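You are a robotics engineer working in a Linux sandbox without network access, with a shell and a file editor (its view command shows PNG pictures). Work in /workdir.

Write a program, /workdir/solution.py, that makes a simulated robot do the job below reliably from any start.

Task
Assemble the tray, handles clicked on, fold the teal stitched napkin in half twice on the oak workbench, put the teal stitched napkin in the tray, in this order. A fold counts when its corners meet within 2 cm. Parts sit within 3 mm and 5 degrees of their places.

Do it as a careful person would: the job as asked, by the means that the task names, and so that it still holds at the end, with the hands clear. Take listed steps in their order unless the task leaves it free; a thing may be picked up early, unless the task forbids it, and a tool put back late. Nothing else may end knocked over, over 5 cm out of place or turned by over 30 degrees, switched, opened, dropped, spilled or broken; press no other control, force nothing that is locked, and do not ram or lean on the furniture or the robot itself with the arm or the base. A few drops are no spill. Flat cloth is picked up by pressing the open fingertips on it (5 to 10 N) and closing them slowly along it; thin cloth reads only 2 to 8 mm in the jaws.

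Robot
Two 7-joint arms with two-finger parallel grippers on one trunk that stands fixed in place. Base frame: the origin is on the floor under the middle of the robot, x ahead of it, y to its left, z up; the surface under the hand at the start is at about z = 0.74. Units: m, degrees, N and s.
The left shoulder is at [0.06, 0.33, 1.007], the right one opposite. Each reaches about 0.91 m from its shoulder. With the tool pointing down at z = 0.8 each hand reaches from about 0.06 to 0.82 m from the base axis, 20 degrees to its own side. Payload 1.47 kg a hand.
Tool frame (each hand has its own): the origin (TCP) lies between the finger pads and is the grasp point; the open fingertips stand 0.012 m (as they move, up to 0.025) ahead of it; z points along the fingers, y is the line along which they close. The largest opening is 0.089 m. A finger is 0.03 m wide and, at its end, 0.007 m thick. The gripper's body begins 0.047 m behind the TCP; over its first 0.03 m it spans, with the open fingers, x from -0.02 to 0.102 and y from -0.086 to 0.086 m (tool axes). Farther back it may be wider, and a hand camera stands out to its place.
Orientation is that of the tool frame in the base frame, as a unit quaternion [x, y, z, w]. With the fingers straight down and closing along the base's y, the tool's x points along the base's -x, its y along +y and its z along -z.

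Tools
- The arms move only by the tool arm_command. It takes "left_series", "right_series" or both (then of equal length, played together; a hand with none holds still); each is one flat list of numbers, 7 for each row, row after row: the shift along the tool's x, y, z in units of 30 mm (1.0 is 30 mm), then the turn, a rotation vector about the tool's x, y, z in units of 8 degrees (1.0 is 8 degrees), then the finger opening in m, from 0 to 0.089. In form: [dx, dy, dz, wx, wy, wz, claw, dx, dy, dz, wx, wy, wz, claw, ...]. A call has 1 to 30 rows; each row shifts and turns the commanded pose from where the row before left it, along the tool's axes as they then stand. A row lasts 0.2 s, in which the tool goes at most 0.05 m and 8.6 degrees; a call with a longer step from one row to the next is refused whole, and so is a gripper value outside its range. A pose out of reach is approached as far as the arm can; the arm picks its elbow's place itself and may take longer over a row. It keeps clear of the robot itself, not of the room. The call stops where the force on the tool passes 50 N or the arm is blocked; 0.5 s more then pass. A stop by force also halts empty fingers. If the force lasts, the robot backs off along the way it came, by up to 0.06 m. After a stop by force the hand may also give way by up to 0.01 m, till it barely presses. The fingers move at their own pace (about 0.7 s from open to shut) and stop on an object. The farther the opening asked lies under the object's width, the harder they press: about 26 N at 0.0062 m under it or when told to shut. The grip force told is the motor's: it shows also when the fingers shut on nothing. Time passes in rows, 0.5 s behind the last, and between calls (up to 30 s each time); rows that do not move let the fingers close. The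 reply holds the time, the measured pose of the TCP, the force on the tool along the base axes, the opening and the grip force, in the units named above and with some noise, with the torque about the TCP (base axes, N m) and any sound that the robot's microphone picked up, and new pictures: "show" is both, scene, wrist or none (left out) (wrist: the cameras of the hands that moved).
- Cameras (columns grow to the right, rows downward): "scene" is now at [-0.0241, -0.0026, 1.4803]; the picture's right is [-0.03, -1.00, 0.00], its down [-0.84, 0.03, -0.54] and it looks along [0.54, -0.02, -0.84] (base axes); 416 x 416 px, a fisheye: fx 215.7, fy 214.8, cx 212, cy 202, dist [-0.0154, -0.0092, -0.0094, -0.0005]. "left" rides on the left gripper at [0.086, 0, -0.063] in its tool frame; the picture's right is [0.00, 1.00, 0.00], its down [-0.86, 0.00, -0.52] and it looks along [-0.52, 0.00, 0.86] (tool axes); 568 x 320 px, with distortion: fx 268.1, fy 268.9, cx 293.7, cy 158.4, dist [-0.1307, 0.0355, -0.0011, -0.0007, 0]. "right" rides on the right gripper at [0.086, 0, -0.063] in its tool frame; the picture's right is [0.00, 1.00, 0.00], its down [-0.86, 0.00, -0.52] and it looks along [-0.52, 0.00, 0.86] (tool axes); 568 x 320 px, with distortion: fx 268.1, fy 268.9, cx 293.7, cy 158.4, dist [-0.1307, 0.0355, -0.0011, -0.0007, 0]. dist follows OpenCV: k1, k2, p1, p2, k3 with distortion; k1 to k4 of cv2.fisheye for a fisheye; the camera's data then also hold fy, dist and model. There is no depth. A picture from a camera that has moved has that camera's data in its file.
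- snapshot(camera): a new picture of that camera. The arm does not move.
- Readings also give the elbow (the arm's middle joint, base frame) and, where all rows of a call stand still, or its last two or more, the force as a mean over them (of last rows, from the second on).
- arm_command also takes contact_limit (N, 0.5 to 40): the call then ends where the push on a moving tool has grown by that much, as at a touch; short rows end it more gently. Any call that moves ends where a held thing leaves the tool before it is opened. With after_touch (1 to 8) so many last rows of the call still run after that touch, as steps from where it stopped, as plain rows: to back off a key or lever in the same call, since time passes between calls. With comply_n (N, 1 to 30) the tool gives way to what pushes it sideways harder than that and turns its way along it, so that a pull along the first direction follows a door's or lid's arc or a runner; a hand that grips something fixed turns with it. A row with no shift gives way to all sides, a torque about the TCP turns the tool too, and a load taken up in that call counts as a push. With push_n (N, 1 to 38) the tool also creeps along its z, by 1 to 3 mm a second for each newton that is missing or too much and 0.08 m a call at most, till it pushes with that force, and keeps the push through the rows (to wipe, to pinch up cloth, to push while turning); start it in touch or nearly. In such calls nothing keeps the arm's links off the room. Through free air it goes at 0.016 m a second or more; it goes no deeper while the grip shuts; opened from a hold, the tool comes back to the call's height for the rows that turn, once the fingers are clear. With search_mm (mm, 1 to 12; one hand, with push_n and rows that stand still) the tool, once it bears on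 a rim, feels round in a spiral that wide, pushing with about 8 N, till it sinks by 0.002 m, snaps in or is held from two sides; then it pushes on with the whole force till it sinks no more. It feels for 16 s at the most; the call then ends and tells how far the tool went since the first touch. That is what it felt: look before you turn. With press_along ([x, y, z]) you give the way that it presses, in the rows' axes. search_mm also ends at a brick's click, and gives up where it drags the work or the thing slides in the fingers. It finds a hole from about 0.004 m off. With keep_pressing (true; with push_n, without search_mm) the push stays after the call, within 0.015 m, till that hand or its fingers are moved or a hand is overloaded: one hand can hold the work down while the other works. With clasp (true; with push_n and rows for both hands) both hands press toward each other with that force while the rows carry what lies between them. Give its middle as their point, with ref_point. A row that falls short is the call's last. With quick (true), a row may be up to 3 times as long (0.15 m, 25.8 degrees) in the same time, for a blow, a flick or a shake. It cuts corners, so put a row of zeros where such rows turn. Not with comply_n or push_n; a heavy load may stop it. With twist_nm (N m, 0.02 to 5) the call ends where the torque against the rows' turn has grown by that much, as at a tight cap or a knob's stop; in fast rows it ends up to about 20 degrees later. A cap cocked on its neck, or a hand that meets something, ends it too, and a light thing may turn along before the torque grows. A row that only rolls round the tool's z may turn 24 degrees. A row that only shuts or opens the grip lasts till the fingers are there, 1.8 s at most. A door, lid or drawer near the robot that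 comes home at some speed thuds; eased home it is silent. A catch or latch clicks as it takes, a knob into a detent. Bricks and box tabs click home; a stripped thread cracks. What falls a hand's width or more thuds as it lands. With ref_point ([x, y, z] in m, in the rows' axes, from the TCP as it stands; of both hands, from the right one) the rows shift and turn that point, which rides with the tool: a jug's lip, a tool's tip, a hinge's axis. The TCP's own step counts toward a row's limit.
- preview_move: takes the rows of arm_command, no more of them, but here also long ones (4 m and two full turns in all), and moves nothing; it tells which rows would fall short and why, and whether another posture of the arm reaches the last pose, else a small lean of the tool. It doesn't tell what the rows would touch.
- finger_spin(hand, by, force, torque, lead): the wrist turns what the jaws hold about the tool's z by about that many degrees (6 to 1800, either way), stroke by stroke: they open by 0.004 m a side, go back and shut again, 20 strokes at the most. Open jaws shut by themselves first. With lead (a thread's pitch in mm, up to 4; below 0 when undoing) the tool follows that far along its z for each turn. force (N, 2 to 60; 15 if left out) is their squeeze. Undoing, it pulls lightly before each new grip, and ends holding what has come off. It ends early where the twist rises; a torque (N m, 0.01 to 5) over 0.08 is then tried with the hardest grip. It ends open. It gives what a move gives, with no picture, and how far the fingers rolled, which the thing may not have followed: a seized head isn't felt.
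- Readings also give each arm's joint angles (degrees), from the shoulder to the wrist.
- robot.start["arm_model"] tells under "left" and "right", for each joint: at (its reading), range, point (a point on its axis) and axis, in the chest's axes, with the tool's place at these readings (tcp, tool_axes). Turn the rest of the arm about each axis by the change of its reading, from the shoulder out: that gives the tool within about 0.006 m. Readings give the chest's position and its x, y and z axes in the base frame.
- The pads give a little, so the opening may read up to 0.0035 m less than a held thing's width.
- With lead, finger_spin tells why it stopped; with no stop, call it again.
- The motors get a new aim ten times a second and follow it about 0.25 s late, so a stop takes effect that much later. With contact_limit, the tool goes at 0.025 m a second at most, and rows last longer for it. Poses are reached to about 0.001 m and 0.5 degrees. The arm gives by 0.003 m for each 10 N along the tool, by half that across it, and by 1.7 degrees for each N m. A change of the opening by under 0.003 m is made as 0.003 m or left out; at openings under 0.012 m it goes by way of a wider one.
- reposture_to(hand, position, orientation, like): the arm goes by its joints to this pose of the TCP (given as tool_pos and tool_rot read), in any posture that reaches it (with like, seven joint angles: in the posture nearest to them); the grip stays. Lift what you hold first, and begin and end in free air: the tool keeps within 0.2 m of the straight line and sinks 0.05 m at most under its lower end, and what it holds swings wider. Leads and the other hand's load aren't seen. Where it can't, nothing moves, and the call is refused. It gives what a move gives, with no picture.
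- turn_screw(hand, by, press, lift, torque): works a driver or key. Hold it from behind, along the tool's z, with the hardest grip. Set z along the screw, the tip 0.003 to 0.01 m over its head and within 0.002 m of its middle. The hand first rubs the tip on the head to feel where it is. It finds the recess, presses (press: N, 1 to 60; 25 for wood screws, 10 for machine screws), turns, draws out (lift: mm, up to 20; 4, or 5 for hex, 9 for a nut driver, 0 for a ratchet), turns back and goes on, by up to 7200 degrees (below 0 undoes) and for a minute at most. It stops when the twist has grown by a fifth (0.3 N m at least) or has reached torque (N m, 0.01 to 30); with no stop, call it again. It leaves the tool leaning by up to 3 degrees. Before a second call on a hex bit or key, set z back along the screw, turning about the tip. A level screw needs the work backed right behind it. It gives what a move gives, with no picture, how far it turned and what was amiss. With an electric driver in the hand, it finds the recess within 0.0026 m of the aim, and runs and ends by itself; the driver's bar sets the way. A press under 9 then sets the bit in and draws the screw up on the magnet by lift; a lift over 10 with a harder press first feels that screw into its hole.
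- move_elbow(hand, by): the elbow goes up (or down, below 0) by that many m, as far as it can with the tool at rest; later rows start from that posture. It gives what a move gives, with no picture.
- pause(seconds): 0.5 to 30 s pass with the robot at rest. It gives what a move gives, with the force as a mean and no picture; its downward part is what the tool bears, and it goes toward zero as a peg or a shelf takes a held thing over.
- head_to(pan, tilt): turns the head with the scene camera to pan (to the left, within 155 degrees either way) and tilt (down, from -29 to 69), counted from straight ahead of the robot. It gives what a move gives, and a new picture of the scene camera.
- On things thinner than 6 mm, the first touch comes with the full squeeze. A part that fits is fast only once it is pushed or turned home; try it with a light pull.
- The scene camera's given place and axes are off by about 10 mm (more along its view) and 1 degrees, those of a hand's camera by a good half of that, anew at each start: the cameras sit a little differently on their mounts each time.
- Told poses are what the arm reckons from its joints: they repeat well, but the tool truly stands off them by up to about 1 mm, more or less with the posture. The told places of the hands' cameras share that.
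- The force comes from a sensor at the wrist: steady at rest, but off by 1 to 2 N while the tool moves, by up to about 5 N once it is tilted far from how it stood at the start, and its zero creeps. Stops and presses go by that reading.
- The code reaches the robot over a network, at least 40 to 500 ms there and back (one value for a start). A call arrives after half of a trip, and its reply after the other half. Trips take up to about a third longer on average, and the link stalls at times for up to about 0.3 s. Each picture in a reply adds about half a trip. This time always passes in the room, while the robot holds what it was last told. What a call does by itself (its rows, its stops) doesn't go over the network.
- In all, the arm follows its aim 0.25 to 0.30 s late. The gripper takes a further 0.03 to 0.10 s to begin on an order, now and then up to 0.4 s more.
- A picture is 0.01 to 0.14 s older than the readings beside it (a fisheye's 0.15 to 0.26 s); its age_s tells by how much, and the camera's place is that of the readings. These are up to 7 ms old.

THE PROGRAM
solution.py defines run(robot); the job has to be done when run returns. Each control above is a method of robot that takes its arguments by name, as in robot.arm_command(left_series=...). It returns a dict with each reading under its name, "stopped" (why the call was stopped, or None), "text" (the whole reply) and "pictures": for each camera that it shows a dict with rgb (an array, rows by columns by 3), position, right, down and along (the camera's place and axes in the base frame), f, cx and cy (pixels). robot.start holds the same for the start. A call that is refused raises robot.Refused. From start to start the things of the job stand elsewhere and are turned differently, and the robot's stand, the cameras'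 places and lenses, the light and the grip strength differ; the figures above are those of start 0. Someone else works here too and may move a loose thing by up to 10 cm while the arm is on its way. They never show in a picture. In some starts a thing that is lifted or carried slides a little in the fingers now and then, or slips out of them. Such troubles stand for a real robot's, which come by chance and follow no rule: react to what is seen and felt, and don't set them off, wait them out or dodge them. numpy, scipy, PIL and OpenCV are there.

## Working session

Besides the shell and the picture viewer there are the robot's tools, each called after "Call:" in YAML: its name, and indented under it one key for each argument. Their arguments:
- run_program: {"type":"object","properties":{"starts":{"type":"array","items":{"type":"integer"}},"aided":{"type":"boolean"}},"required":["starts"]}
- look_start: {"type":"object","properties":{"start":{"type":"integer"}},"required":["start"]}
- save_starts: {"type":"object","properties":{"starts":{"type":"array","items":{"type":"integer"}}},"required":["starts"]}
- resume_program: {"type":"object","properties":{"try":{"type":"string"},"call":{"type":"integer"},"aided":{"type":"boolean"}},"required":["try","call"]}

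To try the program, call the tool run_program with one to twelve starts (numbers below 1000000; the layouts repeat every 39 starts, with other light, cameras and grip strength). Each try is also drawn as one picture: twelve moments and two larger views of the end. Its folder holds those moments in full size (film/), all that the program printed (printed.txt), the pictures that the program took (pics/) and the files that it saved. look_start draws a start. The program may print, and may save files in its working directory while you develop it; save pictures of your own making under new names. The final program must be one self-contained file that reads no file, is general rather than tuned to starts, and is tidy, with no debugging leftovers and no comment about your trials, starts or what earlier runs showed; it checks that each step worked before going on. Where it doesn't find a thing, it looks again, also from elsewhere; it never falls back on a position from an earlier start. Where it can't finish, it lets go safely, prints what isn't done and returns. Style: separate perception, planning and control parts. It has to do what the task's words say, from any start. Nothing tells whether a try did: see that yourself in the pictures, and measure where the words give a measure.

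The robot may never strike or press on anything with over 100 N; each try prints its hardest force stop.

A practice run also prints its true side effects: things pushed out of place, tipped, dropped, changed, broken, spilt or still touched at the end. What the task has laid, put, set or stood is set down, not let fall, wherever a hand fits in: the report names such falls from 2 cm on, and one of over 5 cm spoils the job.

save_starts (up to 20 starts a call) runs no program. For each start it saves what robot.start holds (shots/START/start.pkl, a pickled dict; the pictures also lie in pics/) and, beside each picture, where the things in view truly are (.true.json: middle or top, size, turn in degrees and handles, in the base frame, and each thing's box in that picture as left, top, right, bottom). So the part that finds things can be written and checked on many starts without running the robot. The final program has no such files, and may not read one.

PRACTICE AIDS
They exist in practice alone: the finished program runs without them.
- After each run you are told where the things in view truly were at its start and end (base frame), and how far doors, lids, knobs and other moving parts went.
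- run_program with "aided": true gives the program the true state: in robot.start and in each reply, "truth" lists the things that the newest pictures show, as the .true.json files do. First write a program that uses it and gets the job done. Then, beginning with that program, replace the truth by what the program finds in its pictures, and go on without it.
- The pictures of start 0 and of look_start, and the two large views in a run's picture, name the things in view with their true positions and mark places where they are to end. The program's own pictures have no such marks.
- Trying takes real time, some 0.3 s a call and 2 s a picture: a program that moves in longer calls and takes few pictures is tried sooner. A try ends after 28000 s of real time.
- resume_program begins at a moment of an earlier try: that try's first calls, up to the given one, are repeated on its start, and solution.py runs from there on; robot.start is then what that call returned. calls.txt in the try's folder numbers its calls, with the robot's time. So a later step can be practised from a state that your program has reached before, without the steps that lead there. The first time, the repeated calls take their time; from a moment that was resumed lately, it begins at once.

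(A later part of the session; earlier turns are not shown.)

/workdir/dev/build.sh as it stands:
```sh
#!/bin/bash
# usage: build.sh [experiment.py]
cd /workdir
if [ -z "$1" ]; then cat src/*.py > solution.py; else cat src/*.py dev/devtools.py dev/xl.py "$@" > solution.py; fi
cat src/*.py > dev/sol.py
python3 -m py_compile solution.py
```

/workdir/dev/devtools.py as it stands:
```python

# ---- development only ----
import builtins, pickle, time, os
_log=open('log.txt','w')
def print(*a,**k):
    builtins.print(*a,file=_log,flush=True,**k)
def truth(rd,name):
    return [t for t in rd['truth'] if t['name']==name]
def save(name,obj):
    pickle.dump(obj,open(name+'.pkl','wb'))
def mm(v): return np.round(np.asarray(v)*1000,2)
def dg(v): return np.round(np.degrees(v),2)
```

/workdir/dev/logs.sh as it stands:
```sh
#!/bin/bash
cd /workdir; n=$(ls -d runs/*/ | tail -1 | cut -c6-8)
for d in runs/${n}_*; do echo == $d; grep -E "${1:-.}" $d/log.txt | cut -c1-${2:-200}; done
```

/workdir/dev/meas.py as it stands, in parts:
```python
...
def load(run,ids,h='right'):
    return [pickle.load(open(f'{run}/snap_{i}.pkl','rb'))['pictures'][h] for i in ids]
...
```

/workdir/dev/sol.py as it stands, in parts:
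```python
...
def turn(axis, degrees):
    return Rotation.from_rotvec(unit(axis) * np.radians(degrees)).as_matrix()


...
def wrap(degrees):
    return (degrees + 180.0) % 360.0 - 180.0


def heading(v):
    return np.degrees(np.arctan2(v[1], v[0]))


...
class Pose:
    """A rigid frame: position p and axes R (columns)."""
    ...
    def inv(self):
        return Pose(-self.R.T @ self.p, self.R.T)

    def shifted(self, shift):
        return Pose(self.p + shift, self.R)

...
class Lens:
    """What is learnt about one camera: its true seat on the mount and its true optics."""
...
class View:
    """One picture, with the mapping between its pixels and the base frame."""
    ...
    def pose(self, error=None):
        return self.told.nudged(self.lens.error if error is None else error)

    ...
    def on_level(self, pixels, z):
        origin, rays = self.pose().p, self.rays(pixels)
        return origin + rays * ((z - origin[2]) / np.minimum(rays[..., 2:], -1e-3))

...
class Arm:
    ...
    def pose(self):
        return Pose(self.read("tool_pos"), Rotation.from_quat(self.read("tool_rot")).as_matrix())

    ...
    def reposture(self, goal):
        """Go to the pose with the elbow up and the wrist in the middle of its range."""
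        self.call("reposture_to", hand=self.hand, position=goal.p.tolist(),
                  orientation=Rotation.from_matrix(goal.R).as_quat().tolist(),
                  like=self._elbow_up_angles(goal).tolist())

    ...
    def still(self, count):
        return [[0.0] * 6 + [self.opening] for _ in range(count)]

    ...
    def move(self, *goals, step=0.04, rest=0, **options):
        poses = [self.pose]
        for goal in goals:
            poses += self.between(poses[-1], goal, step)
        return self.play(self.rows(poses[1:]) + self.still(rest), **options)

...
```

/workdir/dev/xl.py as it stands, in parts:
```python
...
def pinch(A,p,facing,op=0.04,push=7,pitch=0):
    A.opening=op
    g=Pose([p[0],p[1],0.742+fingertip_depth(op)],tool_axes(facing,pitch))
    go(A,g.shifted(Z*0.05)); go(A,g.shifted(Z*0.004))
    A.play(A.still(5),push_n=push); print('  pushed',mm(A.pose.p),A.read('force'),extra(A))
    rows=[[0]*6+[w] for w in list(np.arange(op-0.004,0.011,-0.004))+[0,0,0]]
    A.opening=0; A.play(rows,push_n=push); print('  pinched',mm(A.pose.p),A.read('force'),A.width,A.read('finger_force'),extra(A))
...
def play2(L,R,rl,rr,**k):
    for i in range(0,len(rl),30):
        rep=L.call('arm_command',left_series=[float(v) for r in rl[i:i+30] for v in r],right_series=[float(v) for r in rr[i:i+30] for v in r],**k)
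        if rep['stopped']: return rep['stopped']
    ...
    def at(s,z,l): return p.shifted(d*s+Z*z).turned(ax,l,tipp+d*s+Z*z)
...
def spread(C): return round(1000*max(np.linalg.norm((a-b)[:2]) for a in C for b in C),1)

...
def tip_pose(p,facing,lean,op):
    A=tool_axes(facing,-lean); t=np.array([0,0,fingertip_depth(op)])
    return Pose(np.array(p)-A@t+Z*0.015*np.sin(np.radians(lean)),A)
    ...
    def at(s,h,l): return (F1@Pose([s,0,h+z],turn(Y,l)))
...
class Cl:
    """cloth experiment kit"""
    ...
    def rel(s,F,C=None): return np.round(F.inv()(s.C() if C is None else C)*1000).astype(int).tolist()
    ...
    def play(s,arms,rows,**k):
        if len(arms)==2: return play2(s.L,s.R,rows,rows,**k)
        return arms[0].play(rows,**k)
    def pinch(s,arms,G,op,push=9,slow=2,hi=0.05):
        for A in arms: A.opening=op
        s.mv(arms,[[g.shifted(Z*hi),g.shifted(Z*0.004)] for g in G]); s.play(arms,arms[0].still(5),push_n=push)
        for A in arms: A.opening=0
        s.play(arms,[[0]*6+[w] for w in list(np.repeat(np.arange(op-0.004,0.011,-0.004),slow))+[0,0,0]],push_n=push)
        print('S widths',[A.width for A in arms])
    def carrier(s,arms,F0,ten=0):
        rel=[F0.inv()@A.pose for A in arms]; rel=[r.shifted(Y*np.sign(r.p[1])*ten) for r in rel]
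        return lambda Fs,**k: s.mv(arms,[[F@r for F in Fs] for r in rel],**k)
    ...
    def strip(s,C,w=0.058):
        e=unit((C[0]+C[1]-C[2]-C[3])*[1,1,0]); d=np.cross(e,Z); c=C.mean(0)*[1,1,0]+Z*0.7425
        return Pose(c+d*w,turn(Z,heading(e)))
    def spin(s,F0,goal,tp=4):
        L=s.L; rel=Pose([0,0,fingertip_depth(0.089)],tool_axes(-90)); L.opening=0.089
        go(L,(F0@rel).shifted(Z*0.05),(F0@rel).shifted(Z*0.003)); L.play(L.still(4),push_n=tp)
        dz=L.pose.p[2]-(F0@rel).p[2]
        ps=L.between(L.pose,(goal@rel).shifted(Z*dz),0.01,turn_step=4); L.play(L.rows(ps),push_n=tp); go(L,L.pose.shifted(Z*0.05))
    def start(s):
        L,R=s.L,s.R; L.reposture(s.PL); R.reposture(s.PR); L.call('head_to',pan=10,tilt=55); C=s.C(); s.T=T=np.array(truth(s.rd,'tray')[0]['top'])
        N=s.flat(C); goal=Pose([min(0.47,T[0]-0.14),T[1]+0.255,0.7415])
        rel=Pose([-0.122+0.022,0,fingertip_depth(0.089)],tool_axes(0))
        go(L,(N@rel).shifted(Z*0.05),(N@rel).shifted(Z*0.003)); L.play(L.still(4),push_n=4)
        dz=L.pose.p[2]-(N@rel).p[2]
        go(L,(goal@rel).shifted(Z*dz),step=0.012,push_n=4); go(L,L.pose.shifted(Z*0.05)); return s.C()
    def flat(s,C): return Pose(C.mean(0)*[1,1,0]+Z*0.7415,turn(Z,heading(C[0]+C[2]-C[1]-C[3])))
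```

```bash
cd /workdir && cat >> dev/xl.py <<'EOF'
def nap_rect(pic,z=0.744):
    V=View(pic,Lens()); rgb=cv2.GaussianBlur(V.rgb,(0,0),0.8)+4; c=np.log(rgb[...,2]/rgb[...,0]); g=rgb[...,1]
    cb=np.median(c); gb=np.median(g); m=((c>cb+0.25)&(g>0.85*gb)).astype(np.uint8)
    cs=max(cv2.findContours(m,cv2.RETR_EXTERNAL,cv2.CHAIN_APPROX_NONE)[0],key=cv2.contourArea)[:,0].astype(float)
    P=V.on_level(cs,z)[:,:2].astype(np.float32); (cx,cy),(w,h),a=cv2.minAreaRect(P)
    if a>45: a-=90; w,h=h,w
    print('S rect',mm([cx,cy,w,h]).round().tolist(),round(a),'fill',round(cv2.contourArea(P)/w/h,2)); return np.array([cx,cy,z]),w,h,a
def firm(K,arms,G,op,push=8,lim=0.005):
    for t in range(4):
        K.pinch(arms,[g.shifted(g.R[:,0]*0.003*(t%3)) for g in G],op,push,slow=1,hi=0.03)
        for k in range(2):
            if all(A.width<lim for A in arms): return
            rows=[[[0]*6+[w if A.width>=lim else 0] for w in (0.014,0.014,0.014,0,0,0,0)] for A in arms]
            (play2(K.L,K.R,*rows,push_n=3) if len(arms)==2 else arms[0].play(rows[0],push_n=3)); print('S again',[A.width for A in arms])
        if all(A.width<lim for A in arms) or t==3: return
        for A in arms: A.opening=op+0.006
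        K.play(arms,[[0]*6+[w] for w in np.arange(0.012,op+0.0061,0.004)],push_n=6); K.mv(arms,[[A.pose.shifted(Z*0.02)] for A in arms])
def lay3(K,arms,F0,F1,length,lean=20,ten=0,over=0.02,ze=0.01,rel=0.03,mode=0):
    mv=K.carrier(arms,F0,ten); at=lambda x,h,l:F1@Pose([x,0,h],turn(Y,l))
    s0=-length-0.035; st=at(s0,length+over,0)
    mv([F0.shifted(Z*(length+over))]+[Pose(F0.p+t*(st.p-F0.p)*[1,1,0]+Z*(length+over),turn(Z,t*wrap(heading(st.R[:,0])-heading(F0.R[:,0])))@F0.R) for t in(0.25,0.5,0.75)]+[st],step=0.02,rest=3); print('S hang',K.rel(st))
    mv([at(s0,length+0.008,0),at(s0+0.02,length-0.008,0),at(s0+0.02+0.6*length,0.45*length,lean/2),at(-0.015,0.02,lean),at(0,ze,lean)],step=0.015,rest=1)
    if mode==2:
        mv([at(0.003,0.003,0)],step=0.005); K.play(arms,arms[0].still(3),push_n=4)
        for A in arms: A.opening=rel
        K.play(arms,[[0]*6+[w] for w in np.arange(0.012,rel+0.001,0.004)],push_n=5); K.mv(arms,[[A.pose.shifted(Z*0.05)] for A in arms]); return
    for A in arms: A.opening=rel
    if mode==0: mv([at(0.016,ze+0.003,lean)],step=0.004); mv([at(0.05,ze+0.01,lean),at(0.06,0.07,lean)],step=0.012)
    else: K.play(arms,arms[0].still(2)); mv([at(0.04,ze,lean)],step=0.008); mv([at(0.06,0.07,lean)],step=0.03)
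EOF
cat > dev/x_n10.py <<'EOF'
def run(robot):
    v=dict(op=0.05,lean=20,ze=0.01,rel=0.03,mode=0,two=0,off=0.025,op2=0.045,c=1,off3=0.015,op3=0.04); K=Cl(robot,v); L,R=K.L,K.R
    def top(n,c): C=K.top(n,c); return C,nap_rect(pickle.load(open(n+'.pkl','rb')))
    C=K.start(); T=K.T; N=K.flat(C); op=v['op']; e=N.R[:,1]; kw={k:v[k] for k in('lean','ze','rel','mode')}
    G=[tip_pose(((C[a]+C[b])/2-s*e*0.02-N.R[:,0]*0.0015)*[1,1,0]+Z*0.7415,heading(s*e),0,op) for a,b,s in((0,1,1),(2,3,-1))]
    for t in range(4):
        K.pinch([L,R],G,op,9); d=N.inv()(K.C())-N.inv()(C); print('S pinch',np.round(d[:,0]*1000).tolist())
        if max(abs(d[0,0]+d[1,0]),abs(d[2,0]+d[3,0]))<0.008 or t==3: break
        L.opening=R.opening=op+0.01; K.play([L,R],[[0]*6+[w] for w in np.arange(0.012,op+0.0101,0.004)],push_n=6); K.mv([L,R],[[A.pose.shifted(Z*0.02)] for A in (L,R)])
        C=K.C(); N=K.flat(C); e=N.R[:,1]; op+=0.004
        G=[tip_pose(((C[a]+C[b])/2-s*e*0.02-N.R[:,0]*0.0015)*[1,1,0]+Z*0.7415,heading(s*e),0,op) for a,b,s in((0,1,1),(2,3,-1))]
    F1=Pose([0.43,T[1]+0.245,0.7415]); lay3(K,[L,R],N,F1,0.112,ten=0.003,**kw)
    R.reposture(K.PR); C,(c,w,h,a)=top('w1',F1([-0.04,0,0])); print('RESULT1',[mm((C[a]-C[b]))[:2].tolist() for a,b in((0,1),(2,3))],K.topz)
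    F0=K.strip(C); op=v['op2']
    if v['two']:
        K.spin(F0,Pose([0.44,T[1]+0.215,0.7425])); C=K.C(); F0=K.strip(C); print('S spun',K.rel(F0))
        F0=F0.shifted(-F0.R[:,0]*0.002); arms=[L,R]
        G=[tip_pose(F0([0,0.038,0]),heading(F0.R[:,1]),0,op),tip_pose(F0([0,-0.042,0]),heading(-F0.R[:,1]),20,op)]
        L.opening=R.opening=op; L.move(G[0].shifted(Z*0.06)); R.move(G[1].shifted(Z*0.07-Y*0.12))
    else:
        F0=F0.shifted(-F0.R[:,0]*0.002); arms=[L]; G=[tip_pose(F0([0,v['off'],0]),heading(-F0.R[:,1]),0,op)]
    firm(K,arms,G,op); print('S pinch',K.rel(F0,K.C()-C+F0.p))
    F1=Pose([0.45,T[1]+0.215,0.7435]); lay3(K,arms,F0,F1,0.108,**kw)
    if v['two']: R.move(R.pose.shifted(-Y*0.1)); R.reposture(K.PR)
    C,(c,w,h,a)=top('w2',F1([-0.04,0,0])); print('RESULT2',spread(C),K.rel(F1),K.topz)
    op=v['op3']; S=Pose(c,turn(Z,a)); k=S.inv()(C)
    if v['c']==1: F0=S@Pose([w/2-0.018,0,0]); off=v['off3']; F1=Pose([0.45,T[1]+0.215,0.7435])
    else: F0=S@Pose([k[:,0].max()+op/2+0.004,0,0],turn(Z,180)); off=-v['off3']; F1=Pose([0.46,T[1]+0.215,0.7435],turn(Z,180)); kw=dict(lean=10,ze=0.008,rel=op+0.01,mode=2)
    firm(K,[L],[tip_pose(F0([0,off,0]),a+90,0,op)],op); print('S pinch',K.rel(F0,K.C()-C+F0.p))
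    lay3(K,[L],F0,F1,0.09,**kw)
    C,_=top('w3',F1([-0.04,0,0])); print('RESULT3',spread(C),K.rel(F1),K.topz)
EOF
cat > dev/queue.txt <<'EOF'
two=0,c=1
two=0,c=2,lean=35,ze=0.008,rel=0.02,mode=1
two=0,c=1,lean=35,ze=0.008,rel=0.012,mode=1
two=0,c=2,lean=10,ze=0.005,rel=0.016,mode=1
two=0,c=2,off=0.02,lean=35,ze=0.008,rel=0.02,mode=1,op=0.045
two=0,c=1,off=0.03,lean=25,ze=0.006,rel=0.016,mode=1,op=0.045
two=1,c=1
two=1,c=2,lean=25,ze=0.008,rel=0.02,mode=1
two=1,c=2,lean=25,ze=0.008,rel=0.012,mode=1,op=0.045
two=1,c=1,lean=10,ze=0.005,rel=0.016,mode=1,op=0.045
EOF
dev/build.sh dev/x_n10.py
```

```text
(no output)
```

Call:
run_program:
  starts: [0,1,2,4,9,11,12,13,22,24]
  aided: true

```text
start 0: the program ran to its end; ended at 110 s after 35 calls; force stops 0; side effects: none; picture: runs/030_start0/film.png
truly, at the start (base frame, m): notched tray side middle [0.588, -0.17, 0.767], turned 0.0 degrees; plain tray side middle [0.588, -0.216, 0.763], turned 0.0 degrees; notched tray side middle [0.588, -0.262, 0.767], turned 0.0 degrees; plain tray side middle [0.588, -0.308, 0.763], turned 0.0 degrees; brass handle middle [0.738, -0.337, 0.744], turned -130.0 degrees; brass handle middle [0.463, -0.348, 0.748], turned -152.0 degrees; teal stitched napkin middle [0.542, 0.271, 0.741], its own corners [[0.634, 0.118, 0.741], [0.694, 0.354, 0.742], [0.456, 0.418, 0.741], [0.395, 0.182, 0.743]], 100% lying open; oak workbench top [0.598, -0.34, 0.74], turned -90.0 degrees; tray top [0.588, -0.025, 0.754], turned -90.0 degrees; tray parts board middle [0.588, -0.16, 0.751], turned -90.0 degrees; napkin tray middle [0.588, -0.025, 0.75], turned -90.0 degrees
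truly, at the end (base frame, m): notched tray side middle [0.588, -0.17, 0.767], turned 0.0 degrees; plain tray side middle [0.588, -0.216, 0.763], turned 0.0 degrees; notched tray side middle [0.588, -0.262, 0.767], turned 0.0 degrees; plain tray side middle [0.588, -0.308, 0.763], turned 0.0 degrees; brass handle middle [0.738, -0.337, 0.744], turned -130.0 degrees; brass handle middle [0.463, -0.348, 0.748], turned -152.0 degrees; teal stitched napkin middle [0.416, 0.182, 0.748], its own corners [[0.359, 0.245, 0.741], [0.359, 0.234, 0.742], [0.385, 0.237, 0.741], [0.376, 0.257, 0.743]], 25% lying open; oak workbench top [0.598, -0.34, 0.74], turned -90.0 degrees; tray top [0.588, -0.025, 0.754], turned -90.0 degrees; tray parts board middle [0.588, -0.16, 0.751], turned -90.0 degrees; napkin tray middle [0.588, -0.025, 0.75], turned -90.0 degrees

start 1: the program ran to its end; ended at 265 s after 72 calls; force stops 0; side effects: none; picture: runs/030_start1/film.png
truly, at the start (base frame, m): notched tray side middle [0.588, -0.17, 0.767], turned 0.0 degrees; plain tray side middle [0.588, -0.216, 0.763], turned 0.0 degrees; notched tray side middle [0.588, -0.262, 0.767], turned 0.0 degrees; plain tray side middle [0.588, -0.308, 0.763], turned 0.0 degrees; brass handle middle [0.636, -0.119, 0.758], turned -125.0 degrees; brass handle middle [0.58, -0.384, 0.75], turned 47.0 degrees; teal stitched napkin middle [0.62, 0.289, 0.741], its own corners [[0.699, 0.128, 0.741], [0.779, 0.359, 0.742], [0.547, 0.443, 0.741], [0.467, 0.212, 0.743]], 100% lying open; oak workbench top [0.598, -0.34, 0.74], turned -90.0 degrees; tray top [0.588, -0.025, 0.754], turned -90.0 degrees; napkin tray middle [0.588, -0.025, 0.75], turned -90.0 degrees
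truly, at the end (base frame, m): notched tray side middle [0.588, -0.17, 0.767], turned 0.0 degrees; plain tray side middle [0.588, -0.216, 0.763], turned 0.0 degrees; notched tray side middle [0.588, -0.262, 0.767], turned 0.0 degrees; plain tray side middle [0.588, -0.308, 0.763], turned 0.0 degrees; brass handle middle [0.636, -0.119, 0.758], turned -125.0 degrees; brass handle middle [0.58, -0.384, 0.75], turned 47.0 degrees; teal stitched napkin middle [0.499, 0.191, 0.748], its own corners [[0.502, 0.242, 0.741], [0.515, 0.232, 0.741], [0.501, 0.254, 0.741], [0.442, 0.245, 0.741]], 22% lying open; oak workbench top [0.598, -0.34, 0.74], turned -90.0 degrees; tray top [0.588, -0.025, 0.754], turned -90.0 degrees; napkin tray middle [0.588, -0.025, 0.75], turned -90.0 degrees; tray parts board middle [0.588, -0.16, 0.751], turned -90.0 degrees

start 2: the program ran to its end; ended at 149 s after 48 calls; force stops 0; side effects: none; picture: runs/030_start2/film.png
truly, at the start (base frame, m): notched tray side middle [0.638, -0.27, 0.767], turned 0.0 degrees; plain tray side middle [0.638, -0.316, 0.763], turned 0.0 degrees; notched tray side middle [0.638, -0.362, 0.767], turned 0.0 degrees; plain tray side middle [0.638, -0.408, 0.763], turned 0.0 degrees; brass handle middle [0.73, -0.445, 0.75], turned 35.0 degrees; brass handle middle [0.558, -0.462, 0.75], turned 84.0 degrees; teal stitched napkin middle [0.661, 0.178, 0.741], its own corners [[0.826, 0.109, 0.741], [0.735, 0.335, 0.742], [0.505, 0.246, 0.741], [0.596, 0.019, 0.743]], 100% lying open; oak workbench top [0.648, -0.44, 0.74], turned -90.0 degrees; tray top [0.638, -0.125, 0.754], turned -90.0 degrees; napkin tray middle [0.638, -0.125, 0.75], turned -90.0 degrees
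truly, at the end (base frame, m): notched tray side middle [0.638, -0.27, 0.767], turned 0.0 degrees; plain tray side middle [0.638, -0.316, 0.763], turned 0.0 degrees; notched tray side middle [0.638, -0.362, 0.767], turned 0.0 degrees; plain tray side middle [0.638, -0.408, 0.763], turned 0.0 degrees; brass handle middle [0.558, -0.462, 0.75], turned 84.0 degrees; teal stitched napkin middle [0.494, 0.087, 0.746], its own corners [[0.429, 0.143, 0.741], [0.428, 0.121, 0.742], [0.432, 0.126, 0.741], [0.446, 0.148, 0.747]], 26% lying open; oak workbench top [0.648, -0.44, 0.74], turned -90.0 degrees; tray top [0.638, -0.125, 0.754], turned -90.0 degrees; tray parts board middle [0.638, -0.26, 0.751], turned -90.0 degrees; napkin tray middle [0.638, -0.125, 0.75], turned -90.0 degrees

start 4: the program ran to its end; ended at 111 s after 39 calls; force stops 0; side effects: none; picture: runs/030_start4/film.png
truly, at the start (base frame, m): notched tray side middle [0.588, -0.17, 0.767], turned 0.0 degrees; plain tray side middle [0.588, -0.216, 0.763], turned 0.0 degrees; notched tray side middle [0.588, -0.262, 0.767], turned 0.0 degrees; plain tray side middle [0.588, -0.308, 0.763], turned 0.0 degrees; brass handle middle [0.62, -0.43, 0.747], turned 50.0 degrees; brass handle middle [0.529, -0.4, 0.75], turned -177.0 degrees; teal stitched napkin middle [0.567, 0.287, 0.741], its own corners [[0.732, 0.219, 0.741], [0.64, 0.445, 0.742], [0.41, 0.354, 0.741], [0.503, 0.128, 0.743]], 100% lying open; oak workbench top [0.598, -0.34, 0.74], turned -90.0 degrees; tray top [0.588, -0.025, 0.754], turned -90.0 degrees; tray parts board middle [0.588, -0.16, 0.751], turned -90.0 degrees; napkin tray middle [0.588, -0.025, 0.75], turned -90.0 degrees
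truly, at the end (base frame, m): notched tray side middle [0.588, -0.17, 0.767], turned 0.0 degrees; plain tray side middle [0.588, -0.216, 0.763], turned 0.0 degrees; notched tray side middle [0.588, -0.262, 0.767], turned 0.0 degrees; plain tray side middle [0.588, -0.308, 0.763], turned 0.0 degrees; brass handle middle [0.62, -0.43, 0.747], turned 50.0 degrees; brass handle middle [0.529, -0.4, 0.75], turned -177.0 degrees; teal stitched napkin middle [0.459, 0.19, 0.746], its own corners [[0.41, 0.255, 0.742], [0.41, 0.251, 0.741], [0.411, 0.253, 0.741], [0.424, 0.263, 0.745]], 22% lying open; oak workbench top [0.598, -0.34, 0.74], turned -90.0 degrees; tray top [0.588, -0.025, 0.754], turned -90.0 degrees; tray parts board middle [0.588, -0.16, 0.751], turned -90.0 degrees; napkin tray middle [0.588, -0.025, 0.75], turned -90.0 degrees

start 9: the program ran to its end; ended at 141 s after 43 calls; force stops 0; side effects: none; picture: runs/030_start9/film.png
truly, at the start (base frame, m): notched tray side middle [0.638, -0.17, 0.767], turned 0.0 degrees; plain tray side middle [0.638, -0.216, 0.763], turned 0.0 degrees; notched tray side middle [0.638, -0.262, 0.767], turned 0.0 degrees; plain tray side middle [0.638, -0.308, 0.763], turned 0.0 degrees; brass handle middle [0.679, -0.122, 0.758], turned -66.0 degrees; brass handle middle [0.636, -0.13, 0.756], turned -69.0 degrees; teal stitched napkin middle [0.619, 0.284, 0.741], its own corners [[0.781, 0.207, 0.741], [0.7, 0.438, 0.742], [0.466, 0.359, 0.741], [0.547, 0.128, 0.743]], 100% lying open; oak workbench top [0.648, -0.34, 0.74], turned -90.0 degrees; tray top [0.638, -0.025, 0.754], turned -90.0 degrees; napkin tray middle [0.638, -0.025, 0.75], turned -90.0 degrees; tray parts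 board middle [0.638, -0.16, 0.751], turned -90.0 degrees
truly, at the end (base frame, m): notched tray side middle [0.638, -0.17, 0.767], turned 0.0 degrees; plain tray side middle [0.638, -0.216, 0.763], turned 0.0 degrees; notched tray side middle [0.638, -0.262, 0.767], turned 0.0 degrees; plain tray side middle [0.638, -0.308, 0.763], turned 0.0 degrees; brass handle middle [0.636, -0.13, 0.756], turned -69.0 degrees; teal stitched napkin middle [0.491, 0.186, 0.745], its own corners [[0.44, 0.246, 0.741], [0.44, 0.239, 0.741], [0.454, 0.251, 0.741], [0.444, 0.253, 0.742]], 24% lying open; oak workbench top [0.648, -0.34, 0.74], turned -90.0 degrees; tray top [0.638, -0.025, 0.754], turned -90.0 degrees; napkin tray middle [0.638, -0.025, 0.75], turned -90.0 degrees; tray parts board middle [0.638, -0.16, 0.751], turned -90.0 degrees

start 11: the program ran to its end; ended at 242 s after 74 calls; force stops 0; side effects: none; picture: runs/030_start11/film.png
truly, at the start (base frame, m): notched tray side middle [0.638, -0.12, 0.767], turned 0.0 degrees; plain tray side middle [0.638, -0.166, 0.763], turned 0.0 degrees; notched tray side middle [0.638, -0.212, 0.767], turned 0.0 degrees; plain tray side middle [0.638, -0.258, 0.763], turned 0.0 degrees; brass handle middle [0.76, -0.385, 0.744], turned 28.0 degrees; brass handle middle [0.546, -0.341, 0.75], turned -95.0 degrees; teal stitched napkin middle [0.658, 0.313, 0.741], its own corners [[0.801, 0.205, 0.741], [0.768, 0.447, 0.742], [0.523, 0.416, 0.741], [0.556, 0.175, 0.743]], 100% lying open; oak workbench top [0.648, -0.29, 0.74], turned -90.0 degrees; tray top [0.638, 0.025, 0.754], turned -90.0 degrees; napkin tray middle [0.638, 0.025, 0.75], turned -90.0 degrees
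truly, at the end (base frame, m): notched tray side middle [0.638, -0.12, 0.767], turned 0.0 degrees; plain tray side middle [0.638, -0.166, 0.763], turned 0.0 degrees; notched tray side middle [0.638, -0.212, 0.767], turned 0.0 degrees; plain tray side middle [0.638, -0.258, 0.763], turned 0.0 degrees; brass handle middle [0.546, -0.341, 0.75], turned -95.0 degrees; teal stitched napkin middle [0.452, 0.234, 0.746], its own corners [[0.395, 0.297, 0.743], [0.397, 0.298, 0.742], [0.401, 0.291, 0.741], [0.415, 0.301, 0.745]], 24% lying open; oak workbench top [0.648, -0.29, 0.74], turned -90.0 degrees; tray top [0.638, 0.025, 0.754], turned -90.0 degrees; tray parts board middle [0.638, -0.11, 0.751], turned -90.0 degrees; napkin tray middle [0.638, 0.025, 0.75], turned -90.0 degrees

start 12: the program ran to its end; ended at 135 s after 43 calls; force stops 0; side effects: none; picture: runs/030_start12/film.png
truly, at the start (base frame, m): notched tray side middle [0.688, -0.27, 0.767], turned 0.0 degrees; plain tray side middle [0.688, -0.316, 0.763], turned 0.0 degrees; notched tray side middle [0.688, -0.362, 0.767], turned 0.0 degrees; plain tray side middle [0.688, -0.408, 0.763], turned 0.0 degrees; brass handle middle [0.745, -0.5, 0.75], turned -105.0 degrees; brass handle middle [0.567, -0.49, 0.748], turned 24.0 degrees; teal stitched napkin middle [0.642, 0.208, 0.741], its own corners [[0.715, 0.045, 0.741], [0.803, 0.273, 0.742], [0.574, 0.364, 0.741], [0.486, 0.137, 0.743]], 100% lying open; oak workbench top [0.698, -0.44, 0.74], turned -90.0 degrees; tray top [0.688, -0.125, 0.754], turned -90.0 degrees
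truly, at the end (base frame, m): notched tray side middle [0.688, -0.27, 0.767], turned 0.0 degrees; plain tray side middle [0.688, -0.316, 0.763], turned 0.0 degrees; notched tray side middle [0.688, -0.362, 0.767], turned 0.0 degrees; plain tray side middle [0.688, -0.408, 0.763], turned 0.0 degrees; brass handle middle [0.567, -0.49, 0.748], turned 24.0 degrees; teal stitched napkin middle [0.424, 0.09, 0.745], its own corners [[0.363, 0.145, 0.748], [0.368, 0.148, 0.748], [0.39, 0.142, 0.741], [0.381, 0.16, 0.745]], 26% lying open; tray top [0.688, -0.125, 0.754], turned -90.0 degrees; tray parts board middle [0.688, -0.26, 0.751], turned -90.0 degrees; napkin tray middle [0.688, -0.125, 0.75], turned -90.0 degrees

start 13: the program ran to its end; ended at 117 s after 40 calls; force stops 0; side effects: none; picture: runs/030_start13/film.png
truly, at the start (base frame, m): notched tray side middle [0.588, -0.22, 0.767], turned 0.0 degrees; plain tray side middle [0.588, -0.266, 0.763], turned 0.0 degrees; notched tray side middle [0.588, -0.312, 0.767], turned 0.0 degrees; plain tray side middle [0.588, -0.358, 0.763], turned 0.0 degrees; brass handle middle [0.758, -0.283, 0.744], turned -58.0 degrees; brass handle middle [0.502, -0.395, 0.75], turned -167.0 degrees; teal stitched napkin middle [0.577, 0.235, 0.741], its own corners [[0.739, 0.159, 0.741], [0.658, 0.389, 0.742], [0.424, 0.31, 0.741], [0.505, 0.079, 0.743]], 100% lying open; oak workbench top [0.598, -0.39, 0.74], turned -90.0 degrees; tray top [0.588, -0.075, 0.754], turned -90.0 degrees; napkin tray middle [0.588, -0.075, 0.75], turned -90.0 degrees
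truly, at the end (base frame, m): notched tray side middle [0.588, -0.22, 0.767], turned 0.0 degrees; plain tray side middle [0.588, -0.266, 0.763], turned 0.0 degrees; notched tray side middle [0.588, -0.312, 0.767], turned 0.0 degrees; plain tray side middle [0.588, -0.358, 0.763], turned 0.0 degrees; brass handle middle [0.502, -0.395, 0.75], turned -167.0 degrees; teal stitched napkin middle [0.484, 0.141, 0.748], its own corners [[0.422, 0.196, 0.742], [0.424, 0.2, 0.742], [0.496, 0.194, 0.741], [0.445, 0.202, 0.741]], 24% lying open; oak workbench top [0.598, -0.39, 0.74], turned -90.0 degrees; tray top [0.588, -0.075, 0.754], turned -90.0 degrees; tray parts board middle [0.588, -0.21, 0.751], turned -90.0 degrees; napkin tray middle [0.588, -0.075, 0.75], turned -90.0 degrees

start 22: the program ran to its end; ended at 147 s after 46 calls; force stops 0; side effects: none; picture: runs/030_start22/film.png
truly, at the start (base frame, m): notched tray side middle [0.588, -0.32, 0.767], turned 0.0 degrees; plain tray side middle [0.588, -0.366, 0.763], turned 0.0 degrees; notched tray side middle [0.588, -0.412, 0.767], turned 0.0 degrees; plain tray side middle [0.588, -0.458, 0.763], turned 0.0 degrees; brass handle middle [0.666, -0.487, 0.75], turned -1.0 degrees; brass handle middle [0.491, -0.508, 0.75], turned -82.0 degrees; teal stitched napkin middle [0.551, 0.112, 0.741], its own corners [[0.685, -0.008, 0.741], [0.673, 0.236, 0.742], [0.426, 0.227, 0.741], [0.438, -0.017, 0.743]], 100% lying open; oak workbench top [0.598, -0.49, 0.74], turned -90.0 degrees; tray top [0.588, -0.175, 0.754], turned -90.0 degrees; napkin tray middle [0.588, -0.175, 0.75], turned -90.0 degrees; tray parts board middle [0.588, -0.31, 0.751], turned -90.0 degrees
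truly, at the end (base frame, m): notched tray side middle [0.588, -0.32, 0.767], turned 0.0 degrees; plain tray side middle [0.588, -0.366, 0.763], turned 0.0 degrees; notched tray side middle [0.588, -0.412, 0.767], turned 0.0 degrees; plain tray side middle [0.588, -0.458, 0.763], turned 0.0 degrees; brass handle middle [0.491, -0.508, 0.75], turned -82.0 degrees; teal stitched napkin middle [0.423, 0.038, 0.745], its own corners [[0.363, 0.094, 0.748], [0.362, 0.093, 0.748], [0.383, 0.085, 0.741], [0.388, 0.113, 0.743]], 28% lying open; oak workbench top [0.598, -0.49, 0.74], turned -90.0 degrees; tray top [0.588, -0.175, 0.754], turned -90.0 degrees; tray parts board middle [0.588, -0.31, 0.751], turned -90.0 degrees; napkin tray middle [0.588, -0.175, 0.75], turned -90.0 degrees

start 24: the program ran to its end; ended at 148 s after 47 calls; force stops 0; side effects: none; picture: runs/030_start24/film.png
truly, at the start (base frame, m): notched tray side middle [0.688, -0.12, 0.767], turned 0.0 degrees; plain tray side middle [0.688, -0.166, 0.763], turned 0.0 degrees; notched tray side middle [0.688, -0.212, 0.767], turned 0.0 degrees; plain tray side middle [0.688, -0.258, 0.763], turned 0.0 degrees; brass handle middle [0.737, -0.443, 0.744], turned -126.0 degrees; brass handle middle [0.594, -0.145, 0.75], turned -5.0 degrees; teal stitched napkin middle [0.624, 0.328, 0.741], its own corners [[0.778, 0.239, 0.741], [0.718, 0.475, 0.742], [0.478, 0.415, 0.741], [0.539, 0.179, 0.743]], 100% lying open; oak workbench top [0.698, -0.29, 0.74], turned -90.0 degrees; tray top [0.688, 0.025, 0.754], turned -90.0 degrees; napkin tray middle [0.688, 0.025, 0.75], turned -90.0 degrees
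truly, at the end (base frame, m): notched tray side middle [0.688, -0.12, 0.767], turned 0.0 degrees; plain tray side middle [0.688, -0.166, 0.763], turned 0.0 degrees; notched tray side middle [0.688, -0.212, 0.767], turned 0.0 degrees; plain tray side middle [0.688, -0.258, 0.763], turned 0.0 degrees; brass handle middle [0.594, -0.145, 0.75], turned -5.0 degrees; teal stitched napkin middle [0.487, 0.24, 0.746], its own corners [[0.417, 0.291, 0.741], [0.423, 0.292, 0.741], [0.509, 0.291, 0.741], [0.438, 0.308, 0.741]], 27% lying open; oak workbench top [0.698, -0.29, 0.74], turned -90.0 degrees; tray top [0.688, 0.025, 0.754], turned -90.0 degrees; napkin tray middle [0.688, 0.025, 0.75], turned -90.0 degrees; tray parts board middle [0.688, -0.11, 0.751], turned -90.0 degrees
```

```bash
cd /workdir; dev/logs.sh 'VARIANT|RESULT|^S (widths|again|rect)|reach|Trace' 130 | sed 's/S widths/w/; s/S again/a/' | awk '/^(w|a) /{printf "%s ",$0; next}{print}'
```

```text
== runs/030_start0
VARIANT two=0,c=1
w [0.0041, 0.0035] S rect [393.0, 239.0, 126.0, 257.0] 1 fill 0.87
RESULT1 [[1.0, -9.0], [16.0, -11.0]] 0.756
w [0.0041] S rect [405.0, 201.0, 131.0, 137.0] 0 fill 0.83
RESULT2 19.7 [[-99, 55, -2], [-101, 54, -3], [-102, 62, -2], [-91, 71, 0]] 0.765
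w [0.0041] S rect [412.0, 194.0, 131.0, 136.0] -1 fill 0.82
RESULT3 28.6 [[-91, 44, -2], [-65, 47, -3], [-91, 55, -3], [-74, 67, -1]] 0.768
== runs/030_start1
VARIANT two=1,c=2,lean=25,ze=0.008,rel=0.012,mode=1,op=0.045
w [0.0041, 0.0032] S rect [386.0, 224.0, 117.0, 237.0] 0 fill 0.88
RESULT1 [[-3.0, -2.0], [0.0, -2.0]] 0.75
w [0.0067, 0.0041] a [0.0072, 0.0035] a [0.0067, 0.0023] w [0.0067, 0.0035] a [0.0064, 0.0035] a [0.0067, 0.0035] w [0.0067, 0.0041] a [0.0072, 0.0041] a [0.0067, 0.0041] w [0.0067, 0.0035] a [0.0067, 0.0035] a [0.0067, 0.0035] S rect [413.0, 186.0, 139.0, 125.0] 4 fill 0.84
RESULT2 39.7 [[-115, 30, -3], [-89, 60, -3], [-110, 40, -3], [-85, 55, 0]] 0.761
w [0.0081] a [0.0061] a [0.0049] S rect [495.0, 195.0, 108.0, 125.0] 0 fill 0.82
RESULT3 74.1 [[-55, -42, -3], [-41, -64, -3], [-42, -52, -3], [18, -55, -3]] 0.768
== runs/030_start11
VARIANT two=1,c=1,lean=10,ze=0.005,rel=0.016,mode=1,op=0.045
w [0.002, 0.0036] w [0.002, 0.004] S rect [391.0, 284.0, 125.0, 255.0] 0 fill 0.89
RESULT1 [[-11.0, -3.0], [-2.0, -4.0]] 0.755
w [0.0072, 0.0029] a [0.0068, 0.0029] a [0.0072, 0.0029] w [0.0076, 0.0072] a [0.0072, 0.0023] a [0.0072, 0.0023] w [0.0072, 0.004] a [0.0072, 0.0036] a [0.0065, 0.0036] w [0.0036, 0.0072] a [0.0032, 0.0072] a [0.0032, 0.0068] S rect [404.0, 253.0, 135.0, 129.0] 1 fill 0.89
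RESULT2 19.6 [[-102, 61, -2], [-97, 57, -3], [-104, 62, -1], [-85, 67, 2]] 0.761
w [0.0049] S rect [444.0, 246.0, 125.0, 130.0] -4 fill 0.84
RESULT3 20.4 [[-53, 58, -2], [-49, 51, -3], [-55, 57, -1], [-35, 61, 1]] 0.765
== runs/030_start12
VARIANT two=1,c=1
w [0.0064, 0.0061] S rect [386.0, 120.0, 132.0, 264.0] 0 fill 0.92
RESULT1 [[-10.0, -14.0], [15.0, -14.0]] 0.751
w [0.0038, 0.0035] S rect [404.0, 88.0, 134.0, 140.0] -2 fill 0.89
RESULT2 24.8 [[-100, 54, -2], [-102, 52, -3], [-105, 54, -1], [-86, 70, -2]] 0.76
w [0.0032] S rect [415.0, 89.0, 136.0, 139.0] 1 fill 0.82
RESULT3 27.2 [[-82, 58, 4], [-60, 52, -3], [-87, 55, 4], [-69, 70, 1]] 0.764
== runs/030_start13
VARIANT two=0,c=2,lean=10,ze=0.005,rel=0.016,mode=1
w [0.0039, 0.0036] S rect [401.0, 173.0, 127.0, 252.0] 0 fill 0.85
RESULT1 [[-14.0, -5.0], [-3.0, -6.0]] 0.759
w [0.0036] S rect [423.0, 148.0, 138.0, 125.0] -5 fill 0.87
RESULT2 30.7 [[-91, 69, -2], [-85, 71, -3], [-96, 62, -2], [-67, 72, -1]] 0.763
w [0.0084] a [0.0048] S rect [483.0, 142.0, 131.0, 124.0] -2 fill 0.86
RESULT3 74.0 [[36, -60, -2], [-36, -54, -3], [38, -56, -2], [15, -62, -3]] 0.767
== runs/030_start2
VARIANT two=0,c=2,off=0.02,lean=35,ze=0.008,rel=0.02,mode=1,op=0.045
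w [0.0027, 0.0023] S rect [388.0, 123.0, 117.0, 248.0] -1 fill 0.86
RESULT1 [[2.0, -1.0], [-1.0, -2.0]] 0.757
w [0.0063] a [0.0061] a [0.0027] S rect [413.0, 98.0, 120.0, 140.0] -10 fill 0.83
RESULT2 17.5 [[-99, 57, -2], [-91, 69, -3], [-95, 73, -3], [-90, 72, 2]] 0.766
w [0.0063] a [0.0053] a [0.0057] w [0.0036] S rect [497.0, 94.0, 121.0, 140.0] 3 fill 0.83
RESULT3 32.4 [[32, -31, -2], [28, -36, -3], [31, -53, -3], [14, -58, 3]] 0.766
== runs/030_start22
VARIANT two=0,c=1,lean=35,ze=0.008,rel=0.012,mode=1
w [0.0067, 0.0048] S rect [391.0, 80.0, 124.0, 245.0] -1 fill 0.89
RESULT1 [[-9.0, -14.0], [15.0, -14.0]] 0.75
w [0.0027] S rect [411.0, 40.0, 119.0, 136.0] -2 fill 0.89
RESULT2 27.6 [[-103, 53, -2], [-107, 50, -3], [-107, 52, -1], [-88, 70, -1]] 0.761
w [0.0067] a [0.0067] a [0.0071] w [0.0061] a [0.004] S rect [423.0, 43.0, 122.0, 136.0] -2 fill 0.86
RESULT3 32.8 [[-88, 53, 4], [-67, 45, -3], [-87, 54, 4], [-62, 73, -1]] 0.761
== runs/030_start24
VARIANT two=1,c=2,lean=25,ze=0.008,rel=0.02,mode=1
w [0.0065, 0.0049]   go2 None [-13.     0.8  -40.87] [-20.73  -0.4  -61.71] [0.0, 0.0, 0.1] [-0.2, -0.7, -0.1] 0.02 0.02 ['right hand out of reach, a
S rect [385.0, 274.0, 126.0, 247.0] 0 fill 0.91
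RESULT1 [[-5.0, -11.0], [14.0, -12.0]] 0.749
w [0.0032, 0.004] S rect [406.0, 241.0, 125.0, 131.0] 1 fill 0.9
RESULT2 26.9 [[-99, 57, -1], [-101, 57, -3], [-107, 53, -2], [-87, 71, -2]] 0.76
w [0.004] S rect [479.0, 241.0, 123.0, 132.0] 0 fill 0.87
RESULT3 92.0 [[37, -52, -3], [-49, -51, -3], [43, -51, -3], [22, -68, -3]] 0.77
== runs/030_start4
VARIANT two=0,c=1,off=0.03,lean=25,ze=0.006,rel=0.016,mode=1,op=0.045
w [0.004, 0.0032] S rect [377.0, 219.0, 120.0, 256.0] 1 fill 0.9
RESULT1 [[-1.0, -3.0], [1.0, -4.0]] 0.755
w [0.0068] a [0.0029] S rect [392.0, 198.0, 134.0, 130.0] -3 fill 0.85
RESULT2 18.0 [[-101, 60, -3], [-98, 63, -3], [-103, 67, -2], [-91, 75, 0]] 0.762
w [0.0044] S rect [447.0, 197.0, 123.0, 131.0] -6 fill 0.8
RESULT3 18.4 [[-40, 61, -3], [-39, 63, -3], [-40, 65, -2], [-26, 73, 1]] 0.765
== runs/030_start9
VARIANT two=0,c=2,lean=35,ze=0.008,rel=0.02,mode=1
w [0.0027, 0.0036]   go2 None [-12.96   0.1  -42.09] [-20.82  -1.77 -61.51] [1.2, 0.4, -0.1] [0.5, -0.6, 2.1] 0.0204 0.0196 ['right hand out of reach
S rect [383.0, 225.0, 128.0, 264.0] 0 fill 0.9
RESULT1 [[3.0, -3.0], [5.0, -4.0]] 0.754
w [0.006] a [0.0052] a [0.0048] S rect [393.0, 196.0, 135.0, 140.0] -5 fill 0.85
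RESULT2 16.1 [[-103, 57, -3], [-95, 68, -3], [-102, 65, -3], [-95, 71, 3]] 0.762
w [0.0068] a [0.0068] a [0.004] S rect [483.0, 188.0, 127.0, 143.0] -10 fill 0.84
RESULT3 18.4 [[20, -49, -3], [6, -61, -3], [20, -56, -3], [16, -63, -2]] 0.761
```

```bash
cd /workdir && python3 - <<'EOF'
import pickle,cv2,numpy as np,glob
rows=[]
ds=sorted(glob.glob('runs/030_*'))
for d in ds:
    ims=[]
    for n,(a,b) in (('w1',(100,460)),('w2',(190,400)),('w3',(190,400))):
        im=pickle.load(open(f'{d}/{n}.pkl','rb'))['rgb'][50:270,a:b,::-1]; im=np.clip(im*1.25,0,255).astype(np.uint8); ims.append(im)
    r=np.hstack(ims); cv2.putText(r,d[9:],(4,14),0,0.5,(0,255,255),1); rows.append(r)
cv2.imwrite('dev/v.png',np.hstack([np.vstack(rows[:5]),np.vstack(rows[5:])]))
EOF
grep -h "S pinch" runs/030_start{0,12,22,24,13,11}/log.txt | grep -v '\[\['
```

```text
S pinch [-27.0, 27.0, -22.0, 27.0]
S pinch [-19.0, 25.0, -23.0, 23.0]
S pinch [-19.0, 24.0, -22.0, 24.0]
S pinch [-19.0, 24.0, -23.0, 25.0]
S pinch [-24.0, 25.0, -24.0, 28.0]
S pinch [-10.0, 30.0, -20.0, 23.0]
S pinch [-23.0, 28.0, -23.0, 24.0]
```

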